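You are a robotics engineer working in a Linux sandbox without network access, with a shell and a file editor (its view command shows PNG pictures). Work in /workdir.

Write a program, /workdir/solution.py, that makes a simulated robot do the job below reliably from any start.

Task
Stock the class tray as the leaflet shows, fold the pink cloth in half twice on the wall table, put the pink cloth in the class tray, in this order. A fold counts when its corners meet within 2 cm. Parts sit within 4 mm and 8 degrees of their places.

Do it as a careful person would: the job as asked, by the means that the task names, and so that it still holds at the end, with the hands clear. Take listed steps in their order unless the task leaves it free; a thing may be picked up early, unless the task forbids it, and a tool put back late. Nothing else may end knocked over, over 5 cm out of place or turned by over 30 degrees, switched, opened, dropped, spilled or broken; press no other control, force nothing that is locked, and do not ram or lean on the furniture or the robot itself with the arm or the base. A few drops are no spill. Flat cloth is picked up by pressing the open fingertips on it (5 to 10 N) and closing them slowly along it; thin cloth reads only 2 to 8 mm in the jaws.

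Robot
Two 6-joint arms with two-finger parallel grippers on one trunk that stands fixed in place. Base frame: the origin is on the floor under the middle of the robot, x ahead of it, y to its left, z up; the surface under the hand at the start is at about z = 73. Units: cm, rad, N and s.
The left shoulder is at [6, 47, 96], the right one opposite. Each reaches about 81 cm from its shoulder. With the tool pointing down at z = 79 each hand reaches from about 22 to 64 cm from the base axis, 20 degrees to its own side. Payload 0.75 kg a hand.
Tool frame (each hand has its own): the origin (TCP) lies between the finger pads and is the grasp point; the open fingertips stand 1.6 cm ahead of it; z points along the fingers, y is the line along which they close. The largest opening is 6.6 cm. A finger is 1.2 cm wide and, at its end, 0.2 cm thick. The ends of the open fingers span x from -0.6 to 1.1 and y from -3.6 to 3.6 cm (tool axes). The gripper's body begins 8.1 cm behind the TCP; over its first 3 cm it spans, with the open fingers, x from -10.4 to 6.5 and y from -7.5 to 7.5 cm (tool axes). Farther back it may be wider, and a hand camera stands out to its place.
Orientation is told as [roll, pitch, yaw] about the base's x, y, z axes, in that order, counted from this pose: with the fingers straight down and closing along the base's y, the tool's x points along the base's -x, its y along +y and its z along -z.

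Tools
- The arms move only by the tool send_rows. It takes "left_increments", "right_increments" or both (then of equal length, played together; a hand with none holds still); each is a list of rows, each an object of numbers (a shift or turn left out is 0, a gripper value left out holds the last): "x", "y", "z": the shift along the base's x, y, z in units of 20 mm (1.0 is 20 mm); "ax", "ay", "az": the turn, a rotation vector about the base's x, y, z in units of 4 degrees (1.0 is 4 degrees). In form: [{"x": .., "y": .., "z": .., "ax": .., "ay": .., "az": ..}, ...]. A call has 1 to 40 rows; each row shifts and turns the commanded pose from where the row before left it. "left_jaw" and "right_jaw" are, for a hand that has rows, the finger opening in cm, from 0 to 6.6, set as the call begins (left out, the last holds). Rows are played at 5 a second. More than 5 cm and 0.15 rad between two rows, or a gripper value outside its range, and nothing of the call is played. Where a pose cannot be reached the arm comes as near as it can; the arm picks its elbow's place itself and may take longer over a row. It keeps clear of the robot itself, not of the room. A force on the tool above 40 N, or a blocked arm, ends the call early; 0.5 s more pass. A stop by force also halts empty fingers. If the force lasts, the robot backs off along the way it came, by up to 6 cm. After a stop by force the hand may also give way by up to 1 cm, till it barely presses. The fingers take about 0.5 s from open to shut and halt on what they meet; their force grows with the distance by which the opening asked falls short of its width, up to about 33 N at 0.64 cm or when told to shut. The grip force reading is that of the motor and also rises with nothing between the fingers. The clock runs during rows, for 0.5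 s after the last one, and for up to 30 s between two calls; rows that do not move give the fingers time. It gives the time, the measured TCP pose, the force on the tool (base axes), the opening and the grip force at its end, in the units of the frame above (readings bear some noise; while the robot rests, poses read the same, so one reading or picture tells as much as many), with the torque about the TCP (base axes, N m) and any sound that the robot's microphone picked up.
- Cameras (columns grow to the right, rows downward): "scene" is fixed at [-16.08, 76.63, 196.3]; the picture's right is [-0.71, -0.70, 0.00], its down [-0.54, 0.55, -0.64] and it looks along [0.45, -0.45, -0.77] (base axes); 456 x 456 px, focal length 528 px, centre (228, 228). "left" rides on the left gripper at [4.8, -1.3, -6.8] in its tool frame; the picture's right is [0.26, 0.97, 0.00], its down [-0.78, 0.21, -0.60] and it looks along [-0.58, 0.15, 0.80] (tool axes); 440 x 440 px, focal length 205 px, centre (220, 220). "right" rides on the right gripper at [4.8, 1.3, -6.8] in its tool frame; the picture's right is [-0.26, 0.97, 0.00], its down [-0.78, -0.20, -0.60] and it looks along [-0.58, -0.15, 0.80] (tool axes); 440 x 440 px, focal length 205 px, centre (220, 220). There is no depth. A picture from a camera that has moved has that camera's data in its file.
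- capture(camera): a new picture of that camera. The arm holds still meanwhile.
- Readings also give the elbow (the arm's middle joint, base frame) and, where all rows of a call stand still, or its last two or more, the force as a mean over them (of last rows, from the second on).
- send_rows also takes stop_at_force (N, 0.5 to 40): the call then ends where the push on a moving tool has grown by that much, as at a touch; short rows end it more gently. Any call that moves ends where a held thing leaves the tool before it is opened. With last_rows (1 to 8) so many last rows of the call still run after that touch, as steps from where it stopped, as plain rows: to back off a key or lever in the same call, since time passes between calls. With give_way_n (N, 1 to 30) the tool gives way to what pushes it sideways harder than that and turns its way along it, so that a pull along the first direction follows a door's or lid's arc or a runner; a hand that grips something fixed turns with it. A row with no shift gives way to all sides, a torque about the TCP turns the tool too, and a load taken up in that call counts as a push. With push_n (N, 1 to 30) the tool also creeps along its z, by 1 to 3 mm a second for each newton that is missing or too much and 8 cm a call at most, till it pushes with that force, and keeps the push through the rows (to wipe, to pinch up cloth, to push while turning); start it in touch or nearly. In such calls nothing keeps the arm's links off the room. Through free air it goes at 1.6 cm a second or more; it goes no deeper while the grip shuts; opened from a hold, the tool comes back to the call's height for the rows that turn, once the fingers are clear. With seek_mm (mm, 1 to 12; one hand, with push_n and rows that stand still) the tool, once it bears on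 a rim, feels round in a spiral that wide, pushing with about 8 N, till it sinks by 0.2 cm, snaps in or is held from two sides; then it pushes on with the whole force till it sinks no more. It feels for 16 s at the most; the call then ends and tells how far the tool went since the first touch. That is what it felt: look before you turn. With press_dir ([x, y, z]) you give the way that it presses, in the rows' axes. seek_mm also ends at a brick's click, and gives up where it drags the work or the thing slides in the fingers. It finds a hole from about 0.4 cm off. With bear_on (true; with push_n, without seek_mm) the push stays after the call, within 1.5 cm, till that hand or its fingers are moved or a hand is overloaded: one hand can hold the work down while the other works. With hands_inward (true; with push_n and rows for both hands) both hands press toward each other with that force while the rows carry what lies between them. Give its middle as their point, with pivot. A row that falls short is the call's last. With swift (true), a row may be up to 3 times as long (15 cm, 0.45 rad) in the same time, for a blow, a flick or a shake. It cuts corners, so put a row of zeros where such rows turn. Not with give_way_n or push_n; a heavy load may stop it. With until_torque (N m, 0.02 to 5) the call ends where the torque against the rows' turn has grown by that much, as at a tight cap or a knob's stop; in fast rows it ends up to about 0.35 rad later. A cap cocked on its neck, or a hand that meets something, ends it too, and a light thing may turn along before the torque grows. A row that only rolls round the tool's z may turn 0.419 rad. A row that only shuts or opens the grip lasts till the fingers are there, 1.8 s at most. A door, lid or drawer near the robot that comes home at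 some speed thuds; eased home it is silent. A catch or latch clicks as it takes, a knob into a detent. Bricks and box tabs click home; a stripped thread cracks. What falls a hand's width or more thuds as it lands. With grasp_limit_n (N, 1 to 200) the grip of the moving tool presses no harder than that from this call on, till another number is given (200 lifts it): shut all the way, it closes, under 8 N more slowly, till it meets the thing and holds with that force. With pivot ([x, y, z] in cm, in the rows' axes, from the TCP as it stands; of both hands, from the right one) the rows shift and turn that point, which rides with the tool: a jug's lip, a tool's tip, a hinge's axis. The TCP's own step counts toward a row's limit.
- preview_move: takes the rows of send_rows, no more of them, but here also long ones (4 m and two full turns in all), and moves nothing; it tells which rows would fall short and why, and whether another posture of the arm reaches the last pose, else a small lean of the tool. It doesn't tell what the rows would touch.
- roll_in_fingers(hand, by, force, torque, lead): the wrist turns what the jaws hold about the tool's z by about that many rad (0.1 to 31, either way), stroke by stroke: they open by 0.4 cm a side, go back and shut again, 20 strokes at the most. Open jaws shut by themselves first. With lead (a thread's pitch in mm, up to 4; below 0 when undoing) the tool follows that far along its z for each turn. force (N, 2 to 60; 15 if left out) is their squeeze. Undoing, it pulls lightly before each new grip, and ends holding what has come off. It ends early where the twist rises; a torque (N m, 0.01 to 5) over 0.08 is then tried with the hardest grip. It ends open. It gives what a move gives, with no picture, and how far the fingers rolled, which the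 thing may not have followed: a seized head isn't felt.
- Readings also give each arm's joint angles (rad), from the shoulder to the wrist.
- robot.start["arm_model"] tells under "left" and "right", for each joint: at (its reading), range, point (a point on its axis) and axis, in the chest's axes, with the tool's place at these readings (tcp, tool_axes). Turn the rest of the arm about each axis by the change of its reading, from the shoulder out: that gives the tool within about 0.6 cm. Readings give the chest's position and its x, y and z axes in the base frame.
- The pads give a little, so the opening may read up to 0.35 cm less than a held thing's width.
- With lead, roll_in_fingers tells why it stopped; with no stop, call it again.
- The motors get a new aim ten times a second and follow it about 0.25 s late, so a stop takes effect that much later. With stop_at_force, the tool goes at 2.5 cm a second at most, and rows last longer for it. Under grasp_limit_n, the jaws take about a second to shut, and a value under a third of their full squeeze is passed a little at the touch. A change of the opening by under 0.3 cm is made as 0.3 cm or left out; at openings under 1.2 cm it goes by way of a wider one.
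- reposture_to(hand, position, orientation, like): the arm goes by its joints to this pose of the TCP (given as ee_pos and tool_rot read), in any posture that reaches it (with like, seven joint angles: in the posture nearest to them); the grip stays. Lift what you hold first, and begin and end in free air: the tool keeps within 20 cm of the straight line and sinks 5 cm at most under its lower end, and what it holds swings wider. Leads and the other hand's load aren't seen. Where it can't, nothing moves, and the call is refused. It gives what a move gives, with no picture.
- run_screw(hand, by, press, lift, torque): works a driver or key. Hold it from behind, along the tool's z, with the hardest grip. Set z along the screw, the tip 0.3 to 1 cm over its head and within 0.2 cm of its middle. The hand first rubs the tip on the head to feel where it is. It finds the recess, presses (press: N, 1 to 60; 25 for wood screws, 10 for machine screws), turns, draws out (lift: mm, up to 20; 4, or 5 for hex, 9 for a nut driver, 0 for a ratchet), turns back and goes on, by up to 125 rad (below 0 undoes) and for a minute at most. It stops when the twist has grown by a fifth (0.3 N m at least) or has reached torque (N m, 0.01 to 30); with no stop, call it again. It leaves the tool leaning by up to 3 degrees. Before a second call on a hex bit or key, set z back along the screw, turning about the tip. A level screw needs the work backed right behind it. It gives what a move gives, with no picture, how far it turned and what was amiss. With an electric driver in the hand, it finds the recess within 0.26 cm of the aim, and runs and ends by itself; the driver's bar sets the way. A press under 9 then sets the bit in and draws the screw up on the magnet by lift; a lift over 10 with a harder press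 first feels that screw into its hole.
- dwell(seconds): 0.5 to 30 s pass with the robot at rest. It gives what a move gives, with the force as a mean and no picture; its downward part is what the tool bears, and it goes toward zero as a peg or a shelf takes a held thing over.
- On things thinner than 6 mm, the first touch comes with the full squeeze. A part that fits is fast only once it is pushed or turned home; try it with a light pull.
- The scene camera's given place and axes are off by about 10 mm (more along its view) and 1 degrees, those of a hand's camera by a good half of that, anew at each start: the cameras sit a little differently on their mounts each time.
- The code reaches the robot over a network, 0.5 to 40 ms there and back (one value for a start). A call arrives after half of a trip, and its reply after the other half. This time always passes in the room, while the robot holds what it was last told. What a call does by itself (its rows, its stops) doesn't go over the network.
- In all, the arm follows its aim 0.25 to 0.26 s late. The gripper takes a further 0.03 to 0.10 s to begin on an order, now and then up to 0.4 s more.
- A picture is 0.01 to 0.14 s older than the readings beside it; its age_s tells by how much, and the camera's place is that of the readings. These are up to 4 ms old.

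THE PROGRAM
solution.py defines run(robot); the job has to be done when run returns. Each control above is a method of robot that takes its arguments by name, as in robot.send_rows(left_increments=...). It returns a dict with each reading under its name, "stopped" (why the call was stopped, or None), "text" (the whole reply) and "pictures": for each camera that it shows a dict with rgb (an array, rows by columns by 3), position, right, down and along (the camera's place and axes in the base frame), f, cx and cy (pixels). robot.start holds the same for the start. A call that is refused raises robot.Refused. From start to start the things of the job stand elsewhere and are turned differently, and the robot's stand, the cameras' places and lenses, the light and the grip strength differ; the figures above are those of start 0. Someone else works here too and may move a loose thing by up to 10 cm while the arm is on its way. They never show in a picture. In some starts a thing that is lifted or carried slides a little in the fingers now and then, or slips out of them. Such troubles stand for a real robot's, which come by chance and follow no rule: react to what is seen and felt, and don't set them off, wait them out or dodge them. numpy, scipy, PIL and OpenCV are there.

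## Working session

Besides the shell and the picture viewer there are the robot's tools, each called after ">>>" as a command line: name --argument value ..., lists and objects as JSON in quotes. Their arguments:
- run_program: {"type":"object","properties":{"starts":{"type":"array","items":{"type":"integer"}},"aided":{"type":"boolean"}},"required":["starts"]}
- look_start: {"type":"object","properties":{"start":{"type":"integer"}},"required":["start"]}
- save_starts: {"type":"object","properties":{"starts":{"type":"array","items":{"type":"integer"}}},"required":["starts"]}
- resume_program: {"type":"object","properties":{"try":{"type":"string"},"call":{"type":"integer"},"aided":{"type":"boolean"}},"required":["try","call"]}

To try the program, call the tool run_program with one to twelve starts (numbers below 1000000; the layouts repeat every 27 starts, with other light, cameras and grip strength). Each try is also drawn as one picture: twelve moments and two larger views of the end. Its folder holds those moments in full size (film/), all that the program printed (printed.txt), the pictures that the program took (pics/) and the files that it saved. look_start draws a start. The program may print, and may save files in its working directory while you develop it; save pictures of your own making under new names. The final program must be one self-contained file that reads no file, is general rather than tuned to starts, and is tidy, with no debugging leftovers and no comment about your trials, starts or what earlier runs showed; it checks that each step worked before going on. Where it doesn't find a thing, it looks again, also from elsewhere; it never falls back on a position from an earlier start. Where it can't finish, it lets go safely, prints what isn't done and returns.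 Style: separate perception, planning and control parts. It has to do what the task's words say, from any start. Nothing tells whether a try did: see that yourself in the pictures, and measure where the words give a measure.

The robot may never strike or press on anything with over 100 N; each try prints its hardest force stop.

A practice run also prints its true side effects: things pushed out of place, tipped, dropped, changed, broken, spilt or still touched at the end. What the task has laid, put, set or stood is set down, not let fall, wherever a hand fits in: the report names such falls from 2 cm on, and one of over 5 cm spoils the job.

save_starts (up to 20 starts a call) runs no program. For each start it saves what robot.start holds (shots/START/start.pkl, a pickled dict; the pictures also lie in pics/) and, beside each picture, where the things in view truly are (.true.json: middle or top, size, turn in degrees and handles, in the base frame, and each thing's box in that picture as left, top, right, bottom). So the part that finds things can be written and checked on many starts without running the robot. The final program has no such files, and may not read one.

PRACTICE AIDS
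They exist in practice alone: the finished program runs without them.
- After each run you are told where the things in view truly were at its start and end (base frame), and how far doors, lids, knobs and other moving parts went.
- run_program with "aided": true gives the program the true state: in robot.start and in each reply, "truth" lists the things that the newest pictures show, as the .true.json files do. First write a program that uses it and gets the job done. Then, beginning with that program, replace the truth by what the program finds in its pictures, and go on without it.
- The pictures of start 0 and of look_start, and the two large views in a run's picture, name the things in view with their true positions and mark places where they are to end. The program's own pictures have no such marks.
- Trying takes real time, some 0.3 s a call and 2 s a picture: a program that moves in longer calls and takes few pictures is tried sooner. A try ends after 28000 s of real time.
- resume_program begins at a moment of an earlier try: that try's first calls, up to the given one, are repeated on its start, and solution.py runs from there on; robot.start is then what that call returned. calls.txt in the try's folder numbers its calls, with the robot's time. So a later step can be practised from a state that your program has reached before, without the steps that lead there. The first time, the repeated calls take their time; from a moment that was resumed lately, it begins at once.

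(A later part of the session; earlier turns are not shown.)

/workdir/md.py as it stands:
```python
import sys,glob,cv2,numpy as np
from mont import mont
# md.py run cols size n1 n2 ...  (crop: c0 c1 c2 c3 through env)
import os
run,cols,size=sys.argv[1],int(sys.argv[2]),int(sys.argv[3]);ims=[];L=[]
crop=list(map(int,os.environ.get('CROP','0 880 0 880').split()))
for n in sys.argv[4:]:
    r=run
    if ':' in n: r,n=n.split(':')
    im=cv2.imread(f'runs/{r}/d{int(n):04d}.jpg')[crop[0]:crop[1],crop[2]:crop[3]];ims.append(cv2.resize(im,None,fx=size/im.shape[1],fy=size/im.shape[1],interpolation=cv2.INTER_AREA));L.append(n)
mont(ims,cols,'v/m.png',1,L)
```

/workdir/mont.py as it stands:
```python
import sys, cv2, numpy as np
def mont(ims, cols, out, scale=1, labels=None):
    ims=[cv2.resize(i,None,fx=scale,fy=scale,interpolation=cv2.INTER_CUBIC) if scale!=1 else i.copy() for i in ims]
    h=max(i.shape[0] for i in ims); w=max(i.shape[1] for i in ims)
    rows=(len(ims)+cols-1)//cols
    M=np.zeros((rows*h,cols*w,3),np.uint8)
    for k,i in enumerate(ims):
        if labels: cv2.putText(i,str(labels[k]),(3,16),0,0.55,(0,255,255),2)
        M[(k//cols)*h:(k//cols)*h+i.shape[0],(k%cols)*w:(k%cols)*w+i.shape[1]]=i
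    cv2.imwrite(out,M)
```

```bash
cd /workdir && cat > t55.py <<'EOF'
import sys,glob,re,numpy as np
np.set_printoptions(precision=2,suppress=True,linewidth=190,sign=' ',floatmode='fixed')
def C(l): return np.array([list(map(float,x.split()[-3:] if i<3 else x.split()[:3])) for i,x in enumerate(l.split('|'))])
V=lambda l,k=0:np.array(l.split('[')[k+1].split(']')[0].split(),float)
for f in sorted(sum([glob.glob(f'runs/{r}_start*/out.txt') for r in sys.argv[1:]],[])):
    no=int(f.split('start')[1].split('/')[0]);L=open(f).read().split('\n');pk=None
    for l in L:
        if ' packet [' in l: pk=l
        if pk is None: continue
        if l.startswith('  clear'):
            c=V(pk).reshape(4,2);sp=(c[0]+c[3])/2;A0=C(pk)[[0,3],0].mean()-sp[0];o=[f[5:8],no,'az',l.split()[1][:2],'yaw %3.0f'%np.degrees(np.arctan2(*(c[1]+c[2]-c[0]-c[3])[::-1])),'len %.1f'%A0]
        if l.startswith('  low'): o+=['low %.2f'%V(l)[2],'F %.0f'%V(l,1)[2]]
        if l.startswith('  under'): o+=['under',V(l),'F %.0f'%V(l,1)[2]]
        if 'JAM' in l: o+=['J']
        m=re.match(r'P \d+ (under|spine)',l)
        if m and '|' in l:
            o+=['shove %.1f'%(C(l)[[0,3],0].mean()-A0)]
            if m[1]=='spine': print(*o,l.split('tip')[0].split()[-1])
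EOF
python t55.py 078 084
```

```text
078 277 az 17 yaw  -3 len 15.9 low 0.39 F 7 under [-0.63  0.45  0.36] F 8 shove 0.1 shove 0.4 0.27
078 280 az 19 yaw -14 len 16.5 low -0.08 F 7 under [-0.18 -0.03 -0.09] F 7 shove 1.2 shove 1.7 0.43
078 283 az 22 yaw   3 len 15.4 low 0.72 F 10 under [-1.10  0.90  0.70] F 14 shove 0.3 shove 2.0 0.18
078 286 az 22 yaw  -2 len 16.0 low 0.22 F 6 under [-0.71  0.58  0.22] F 8 shove 0.0 shove 0.2 0.23
078 290 az 14 yaw  -4 len 16.9 low 0.02 F 6 under [-0.11  0.06 -0.00] F 6 shove 0.1 shove 0.3 0.26
078 291 az 19 yaw   1 len 14.3 low 0.17 F 6 under [-0.13  0.08 -0.04] F 6 shove -0.1 shove 0.1 0.23
078 293 az 22 yaw  -4 len 15.9 low 0.60 F 11 under [-1.11  0.78  0.60] F 14 shove 0.4 shove 1.7 0.40
078 295 az 17 yaw  -7 len 15.8 low 0.15 F 4 under [-0.04  0.06 -0.14] F 6 shove 1.7 shove 2.4 0.15
078 304 az 22 yaw  -3 len 15.9 low 0.36 F 7 under [-0.66  0.42  0.33] F 9 shove 0.1 shove 0.3 0.34
078 306 az 19 yaw  -3 len 16.0 low -0.01 F 6 under [-0.05  0.04 -0.05] F 8 shove 1.0 shove 1.3 0.42
084 351 az 17 yaw   0 len 16.2 low 0.19 F 7 under [-0.50  0.26  0.18] F 9 shove -0.0 shove 0.2 0.25
084 352 az 17 yaw   2 len 16.3 low 0.00 F 6 under [-0.16  0.04 -0.22] F 7 shove 0.0 J J shove 0.1 0.87
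084 354 az 17 yaw   3 len 15.9 low 0.11 F 6 under [-0.32  0.15  0.06] F 10 shove 0.0 shove 0.1 0.24
084 356 az 19 yaw   3 len 16.0 low 0.14 F 7 under [-0.40  0.27  0.18] F 9 shove 1.2 shove 2.4 0.00
084 356 az 24 yaw   4 len 15.7 low 0.15 F 7 under [-0.15  0.16  0.16] F 8 shove 0.2 shove 0.7 0.31
084 357 az 14 yaw  -4 len 16.9 low 0.04 F 6 under [-0.25  0.15 -0.02] F 8 shove 0.0 shove 0.1 0.23
084 359 az 17 yaw  -7 len 16.8 low 0.15 F 10 under [-0.59  0.12  0.12] F 8 shove 0.0 shove 0.3 0.36
084 361 az 17 yaw  -2 len 16.7 low 0.17 F 8 under [-0.48  0.42  0.17] F 8 shove 1.0 shove 2.6 0.00
084 361 az 19 yaw  -1 len 16.5 low 0.16 F 9 under [-0.32  0.28  0.18] F 10 shove -0.0 J shove 0.2 0.25
084 364 az 12 yaw   5 len 14.8 low 0.16 F 7 under [-0.34  0.33  0.15] F 9 shove 1.0 shove 2.0 0.22
084 369 az 22 yaw   5 len 15.4 low 0.26 F 8 under [-0.49  0.46  0.26] F 8 shove -0.2 shove -0.2 0.26
084 372 az 12 yaw   7 len 14.0 low 0.11 F 7 under [-0.54  0.42  0.13] F 8 shove 0.6 shove 1.4 0.27
084 374 az 17 yaw   0 len 16.5 low 0.18 F 10 under [-0.62  0.34  0.16] F 8 shove 1.1 shove 2.5 0.00
084 374 az 22 yaw   1 len 16.2 low 0.21 F 9 under [-0.49  0.31  0.17] F 11 shove -0.1 J shove -0.1 0.24
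084 376 az 12 yaw   4 len 15.8 low 0.06 F 6 under [-0.30  0.06 -0.02] F 7 shove 0.1 J J shove 0.5 0.62
```

```bash
cd /workdir && L=""; M=""; for s in 351 356 372 374; do n=$(grep -E "^P [0-9]+ shut" runs/084_start$s/out.txt | awk '{print $2+1}'); L="$L 084_start$s:$n";  n=$(grep -E "^P [0-9]+ closed" runs/084_start$s/out.txt | awk '{print $2+1}'); M="$M 084_start$s:$n"; done; python md.py x 4 400 $L $M
```

```text
(no output)
```

View /workdir/v/m.png

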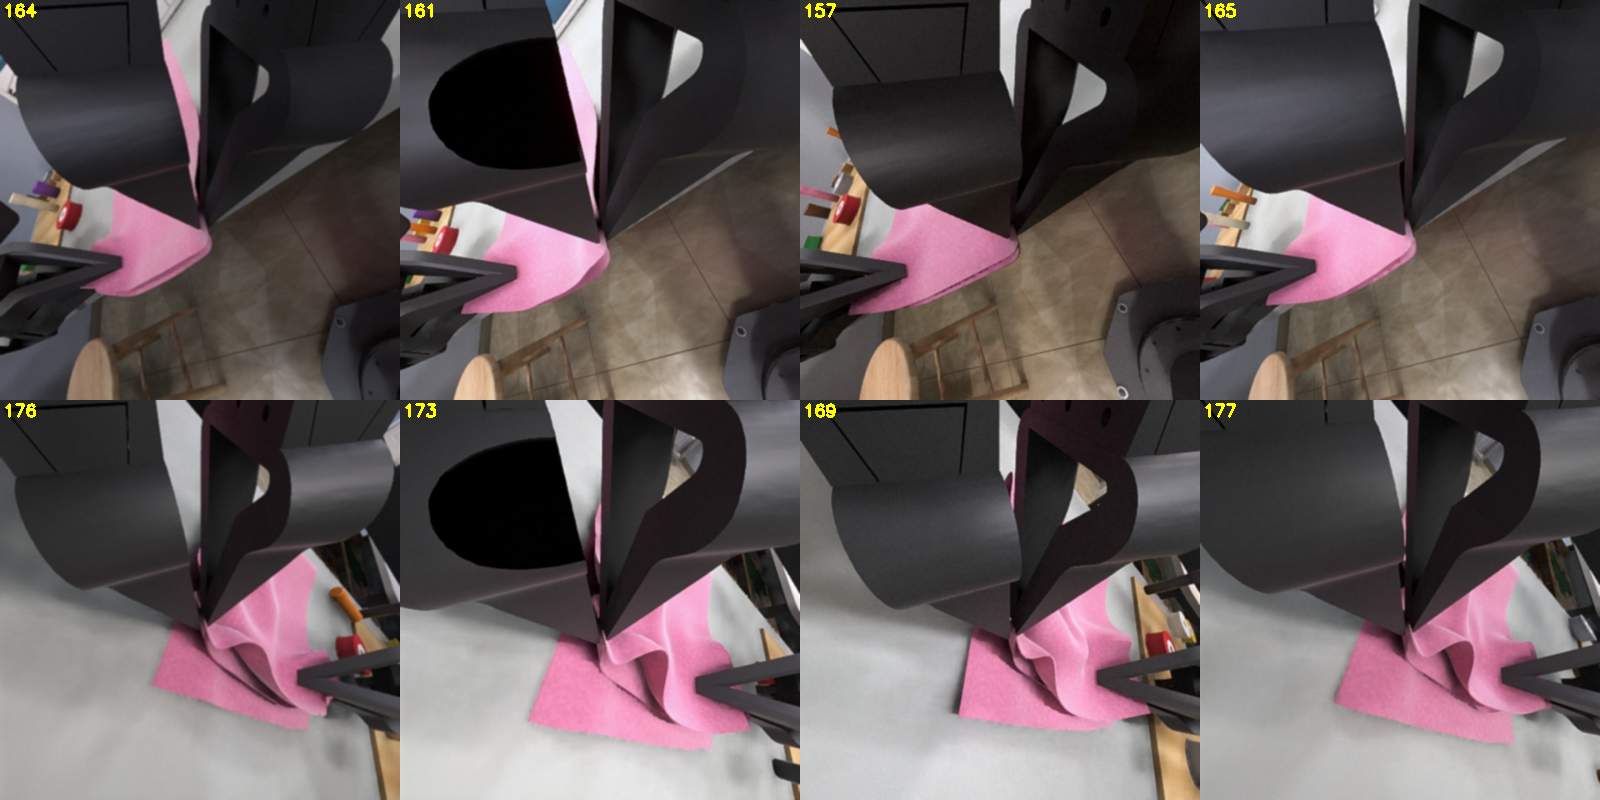

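```bash
cd /workdir && sed -i "s/k=\[l for l in L if re.match(r' +\\\\d+ corner',l)\]\[0\]/k=[l for l in L if re.match(r' +\\\\d+ corner',l)][-1]/" t53.py && python t53.py 084; grep -E " corner |led" runs/084_start374/out.txt | cut -c1-150 | tail -7;  python md.py x 2 660 084_start351:176 084_start374:177
```

```text
084 352 shut H1-tip [-1.7  2.4  2.2] closed H1-A0 [-2.4 -1.0  3.0] flop [ 1.0  1.0 -2.8] seen-A0 [-0.2  0.2] miss [ 0.9  0.4] yaw [ nan] H1-A0 [-1.6  0.0]
084 357 shut H1-tip [-0.9  2.9  2.8] closed H1-A0 [-2.7 -0.2  3.6] flop [ 1.1  1.4 -3.4] seen-A0 [-0.5  0.1] miss [ 0.3  0.1] yaw [-1.3] H1-A0 [-1.6  1.2]
084 364 shut H1-tip [-2.1  2.5  2.1] closed H1-A0 [-1.7 -0.3  3.1] flop [ 0.6  0.8 -3.1] seen-A0 [ 0.1 -0.2] miss [ 0.9 -0.6] yaw [ nan] H1-A0 [-1.6  1.2]
084 354 shut H1-tip [-1.1  2.4  2.5] closed H1-A0 [-2.7 -0.7  3.4] flop [ 1.3  1.2 -3.3] seen-A0 [-0.4  0.1] miss [ 0.3  0.3] yaw [ 2.9] H1-A0 [-1.4  0.5]
084 374 shut H1-tip [-2.1  2.7  2.2] closed H1-A0 [-2.6 -0.8  3.0] flop [ 1.3  0.8 -2.8] seen-A0 [-0.2  0.1] miss [ 1.1  0.3] yaw [ 2.9] H1-A0 [-1.3  0.1]
084 372 shut H1-tip [-2.5  2.8  2.2] closed H1-A0 [-1.4 -1.3  2.7] flop [ 0.2  1.0 -2.6] seen-A0 [ 0.2 -0.9] miss [ 0.1  0.5] yaw [ 2.5] H1-A0 [-1.2 -0.3]
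084 356 shut H1-tip [-2.0  2.2  2.5] closed H1-A0 [-2.1 -1.3  3.0] flop [ 1.2  0.9 -2.8] seen-A0 [ 0.1  0.1] miss [ 0.9  0.6] yaw [ 1.3] H1-A0 [-1.1 -0.1]
084 376 shut H1-tip [-1.8  2.6  2.4] closed H1-A0 [-1.3 -0.7  3.2] flop [ 0.9  1.2 -3.2] seen-A0 [-0.5 -0.1] miss [ 0.5  0.3] yaw [ 0.8] H1-A0 [-0.9  1.0]
084 361 shut H1-tip [-2.3  2.1  2.3] closed H1-A0 [-2.1 -0.9  3.0] flop [ 1.4  0.7 -2.9] seen-A0 [-0.1  0.5] miss [ 1.1  0.4] yaw [-3.2] H1-A0 [-0.7 -0.3]
084 359 shut H1-tip [-1.8  2.4  2.4] closed H1-A0 [-2.0 -0.3  3.7] flop [ 1.5  1.0 -3.7] seen-A0 [-0.3  0.1] miss [ 0.1  0.1] yaw [-1.9] H1-A0 [-0.6  0.7]
084 351 shut H1-tip [-0.9  2.6  2.4] closed H1-A0 [-2.3 -1.1  3.1] flop [ 1.7  1.1 -3.0] seen-A0 [-0.2 -0.3] miss [ 0.5  0.3] yaw [-0.3] H1-A0 [-0.6  0.0]
084 369 shut H1-tip [-1.3  2.8  2.2] closed H1-A0 [-1.4 -0.9  2.7] flop [ 0.3  2.1 -2.5] seen-A0 [-0.2 -0.8] miss [ 0.7 -0.2] yaw [ nan] H1-A0 [-0.5 -0.2]
  led [(array([-0.09, -0.1 , -0.07]), 0.21), (array([ 0.04, -0.05,  0.2 ]), 0.22)]
  led [(array([-0.09, -0.05, -0.03]), 0.18), (array([-0.24, -0.01, -0.04]), 0.22)]
  led [(array([-0.05,  0.03, -0.06]), 0.18), (array([ 0.12, -0.01, -0.05]), 0.22)]
  led [(array([0.08, 0.  , 0.04]), 0.18), (array([-0.07,  0.01,  0.11]), 0.22)]
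  170 corner [  nan   nan  1.12 -0.  ] T 53.3 15.1 73.1 | 50.4 14.5 76.2 | 50.4 14.2 76.1 | 53.0 15.6 73.1 spread 4.3
  172 corner [53.87 15.38  1.28  0.32] T 54.1 15.2 73.1 | 51.3 14.5 76.1 | 51.3 14.2 76.0 | 53.8 15.6 73.1 spread 4.2
  174 corner [54.68 15.62  1.11  0.34] T 54.9 15.5 73.1 | 52.3 14.7 76.2 | 52.3 14.4 76.0 | 54.6 15.9 73.1 spread 4.1
```

View /workdir/v/m.png

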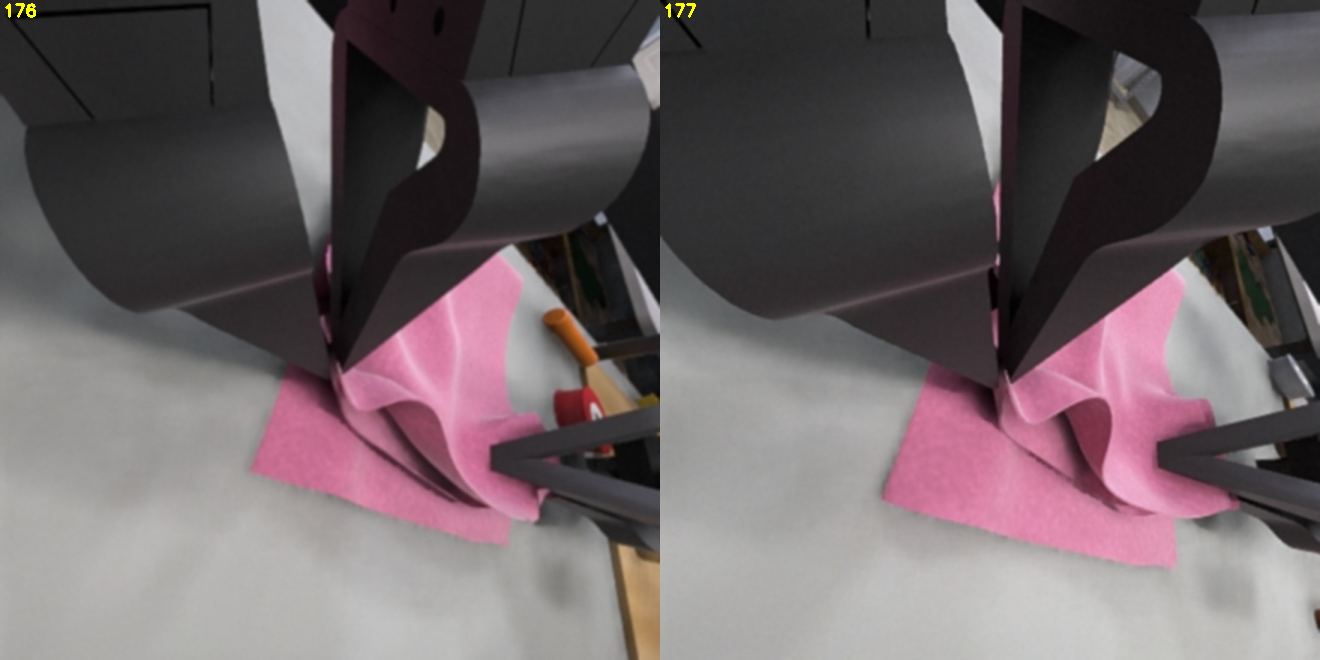

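```bash
cd /workdir && wc -l src/*.py && cat src/i_fold.py
```

```text
   218 src/a_head.py
   167 src/b_view.py
   166 src/c_cloth.py
   316 src/d_parts.py
   201 src/e_room.py
   246 src/h_plan.py
   165 src/i_fold.py
   245 src/m_arm.py
   166 src/p_job.py
   258 src/q_stock.py
   269 src/r_fold.py
  2417 total
# ======================================================================================
# Planning: the cloth
# ======================================================================================

AHEAD, LEFT = np.eye(3)[:2]
PINCH_INSET, PINCH_OPENING = 1.4, 3.2  # how far inside its edge the cloth is pinched, and how much goes into the jaws
OVERHANG, CREASE_Y, CREASE_YAW, PACKET_END = 2.0, 3.2, radians(3), 53.0
EDGE_BITE = 2.0  # how far inside the strip's near end the left hand grips it
FLAP = np.array([2.55, 3.3, -1.2])  # where the open corner comes to lie, from the left fingertips that let it go
CREASE_TILT, EDGE_TILT, SCOOP_TILT = 40, 50, 52
SCOOP_DEPTH, SPINE_BITE = 2.2, 3.1  # how far a finger slides under the packet on the table, and once it has risen


def tip_pose(kinematics, point, axes, toward=None, tip=TIP):
    """The fingertips at a point, leaning as far as the arm needs: toward the given way, else away from the shoulder."""
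    toward = heading(bearing(point - kinematics.shoulder)) if toward is None else toward
    for lean in np.radians(np.arange(70)):
        leaning = rot(np.cross(toward, UP) * lean) @ axes
        pose = Pose(point - leaning @ tip, leaning)
        if kinematics.wrist_range(pose) < 59.0 and kinematics.inverse(pose)[1] < 1.17:
            break
    return pose


def keyed(keys, count):
    """So many steps along straight lines through the keys, the first key left out."""
    shares = np.linspace(0, len(keys) - 1, count + 1)[1:]
    return np.array([np.interp(shares, np.arange(len(keys)), column) for column in np.transpose(keys)]).T


def eased(count):
    return (1 - np.cos(np.linspace(0, pi, count))) / 2


def plan_slide(kinematics, room, near_edge):
    """For each hand, where to press on the cloth and how to slide it, so that its near edge comes to this x."""
    slides = []
    for arm, near, far in zip(kinematics, room.cloth[[3, 0]], room.cloth[[2, 1]]):
        shift, inward = (near_edge - near[0]) * AHEAD, 3.0 * arm.sign * LEFT
        leading, trailing = (far, near) if near_edge > room.cloth[[3, 0], 0].mean() else (near, far)
        for back in np.arange(3.5, 12):
            point = leading + back * unit(trailing - leading) + inward
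            farthest = point + np.maximum(shift, 0)
            ends = [tip_pose(arm, farthest, rot_y(-lean) @ tool_axes(bearing(farthest - arm.shoulder))) for lean in np.radians([0, 10, 20])]
            ends = [end for end in ends if clearance(end, 0.0, room.fixtures()) > 1.5]
            if ends and ends[0].R[2, 2] < -0.85:
                break
        slides.append((ends[0].shifted(point - farthest), shift - 0.2 * inward))
    return slides


def plan_pinches(kinematics, corners):
    """Both hands on the line that halves the cloth, closing across it, their cameras to the right."""
    ends = (corners[2] + corners[3]) / 2, (corners[0] + corners[1]) / 2
    along = unit(ends[1] - ends[0])
    return [tip_pose(arm, end + PINCH_INSET * inward, tool_axes(bearing(-along)), inward)
            for arm, end, inward in zip(kinematics, ends, (along, -along))]


def holding_pose(kinematics, point, tilt, roll=0.0, opening=0.0):
    """The fingers slanting toward the other hand, the lower fingertip at the point; a roll turns what they hold over, away from the robot."""
    side = kinematics.sign
    axes = tool_axes(side * radians(83), radians(tilt), -side * radians(90 + roll))
    return tip_pose(kinematics, point, axes, tip=TIP - [0, side * opening / 2, 0])


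def plan_first_fold(kinematics, pinches, hang, table_front):
    """Three pairs of paths: lift the cloth until it hangs double, turn it by a quarter, and lay it down to the right.

    The strip then runs away from the robot, and its near end sticks out over the table's edge.
    """
    tips = [pinch(TIP) for pinch in pinches]
    middle, span, sweep = np.mean(tips, 0), norm(tips[0] - tips[1]) / 2 + 0.35, 7.5 + (hang - 2.8) / 0.9
    end = np.array([table_front - OVERHANG - 0.2 + PINCH_INSET + span, CREASE_Y, CLOTH_Z])
    lifted, top = middle + (hang + 3) * UP - 2 * LEFT, end + sweep * LEFT + (hang + 2) * UP

    def poses(centre, turned, laid):
        half = span * heading((1 - turned) * bearing(tips[0] - tips[1]) + turned * CREASE_YAW)
        axes = [pinch.toward(Pose(pinch.p, last), turned).R for pinch, last in zip(pinches, (tool_axes(0, radians(33)), tool_axes(0)))]
        return (tip_pose(kinematics[0], centre + half, axes[0]),
                tip_pose(kinematics[1], centre - half, rot(AHEAD * radians(CREASE_TILT) * laid) @ axes[1]))

    stages = ([poses(middle + s * (lifted - middle), 0, 0) for s in np.linspace(0.4, 1, 8)],
              [poses(lifted + s * (top - lifted), s, 0) for s in np.r_[eased(28), np.ones(5)]],
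              [poses(end + (1 - s) * sweep * LEFT + np.interp(s * sweep, [0, 1.5, 7.5, sweep], [hang + 0.6, hang - 0.7, hang - 1.5, 1.3]) * UP, 1, s)
               for s in np.linspace(0, 1, 25)])
    return [list(zip(*stage)) for stage in stages]


def plan_edge_scoop(kinematics, edge, inward, roll):
    """Two paths for the left hand: down beside cloth that sticks out over the table's edge, then under it and up.

    A roll takes the hand's camera farther from the robot's body.
    """
    down = [(-1.9, 6, 6, 43, 1), (-2.0, 4, 1, 43, 1), (-1.9, 2.5, -2.2, 43, 1)]
    under = [(-1.7, -0.3, -2.5, 43, 1), (-1.6, -1.7, -2.5, 43, 1), (-1.4, -2.0, -0.6, 46, 1), (-1.0, -2.4, 0.4, EDGE_TILT, 0.5),
             (inward, -2.7, 0.4, EDGE_TILT, 0)]
    return [[holding_pose(kinematics, edge + place, tilt, share * roll, 6.0) for *place, tilt, share in keys] for keys in (down, under)]


class SecondFold:
    """Paths for two hands that hold the strip's near corners and turn them over like a page.

    A key is the place of the left fingertips, their tilt, the hands' roll, and the angle by which the held end has turned.
    """

    def __init__(self, kinematics, tips):
        self.kinematics, self.start = kinematics, tips[0]
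        self.apart = np.array([PINCH_INSET - 1.0, tips[1][1] - tips[0][1] + 0.3, 0])

    def paths(self, keys, count, yaw=0.0):
        pairs = []
        for (*point, tilt, roll, turned), share in zip(keyed(keys, count), np.linspace(0, 1, count)):
            apart = rot_z(yaw * share) @ rot_y(radians(turned)) @ self.apart
            pairs.append((holding_pose(self.kinematics[0], np.array(point), tilt, roll),
                          holding_pose(self.kinematics[1], point + apart, CREASE_TILT, min(roll, 145))))
        return list(zip(*pairs))

    def key(self, x, height, *angles):
        return (x, self.start[1], TABLE_Z + height, *angles)

    def lift(self, far_end):
        """Lifting the held end draws the far one to the packet's place; then the hands pass over the line of the fold."""
        x, half, height = self.start[0], (far_end - self.start[0] - FLAP[0]) / 2, far_end - PACKET_END + 5.8
        fold, top = PACKET_END - half - FLAP[0], self.key(x, height, 45, 55, 60)
        up = self.paths([(*self.start, EDGE_TILT, 0, 0), self.key(x + 0.3, 0.5 * height, 46, 30, 35), top], 16)
        over = self.paths([top, self.key(fold, half + 0.6, 42, 90, 90), self.key(fold + 0.38 * half, 0.88 * half, 42, 105, 110),
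                           self.key(fold + 0.62 * half, 0.6 * half, 42, 120, 130)], 24)
        return up, over

    def close(self, here, corner, yaw):
        goal = corner - rot_z(yaw) @ FLAP
        between = 0.25 * here + 0.75 * goal + 0.8 * UP
        return self.paths([(*here, 42, 120, 130), (*between, 46, 160, 160), (*goal, EDGE_TILT, 180, 180)], 16, yaw)


def scooping_pose(kinematics, point, azimuth, tilt, opening=0.0):
    """The right hand with its fingers slanting toward the azimuth, the lower fingertip at the point; the wrist stays near its middle."""
    side = 1 if azimuth < pi / 4 else -1
    return tip_pose(kinematics, point, tool_axes(azimuth, radians(tilt), side * pi / 2), tip=TIP + [0, side * opening / 2, 0])


def plan_scoop(kinematics, corners):
    """The point of the packet's spine to take and the azimuth to come from, as near the middle and as square as the arm's reach allows."""
    for step in range(8):
        spine = (corners[0] + corners[3]) / 2 + 0.3 * step * unit(corners[0] - corners[3])
        azimuth = radians(12 + 2.5 * step)
        pose = scooping_pose(kinematics, spine + SCOOP_DEPTH * heading(azimuth), azimuth, SCOOP_TILT, 6.6)
        if pose.R[2, 2] < 0.001 - cos(radians(SCOOP_TILT)) and kinematics.inverse(pose)[1] < 1.15:
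            break
    return spine, azimuth


def plan_stowing(kinematics, tray, grip, azimuth, hang):
    """Two paths for the right hand: lift the packet by its spine and turn it, then trail it over the tray's left rim and lay it down."""
    across = wrap(2 * bearing(tray.pose.R[:, 0])) / 2 + pi / 2
    middle = tray.pose([tray.COMPARTMENT, 0, tray.FLOOR])
    lift = [scooping_pose(kinematics, grip + ahead * heading(azimuth) + z * UP, azimuth, tilt)
            for ahead, z, tilt in ((1, 4, 45), (3, 10, 35), (5, hang + 4, 20))]
    lay = [scooping_pose(kinematics, middle + v * heading(across) + z * UP, across - 0.6 * azimuth, tilt)
           for v, z, tilt in ((19, hang + 3.5, 15), (14, hang - 0.5, 25), (8, 0.62 * hang, 35), (1, 0.4 * hang, 43),
                              (-3.4, 3.2, 46), (-5.8, 1.7, 46), (-6.1, 1.0, 46))]
    return lift + lay[:1], lay[1:]
```

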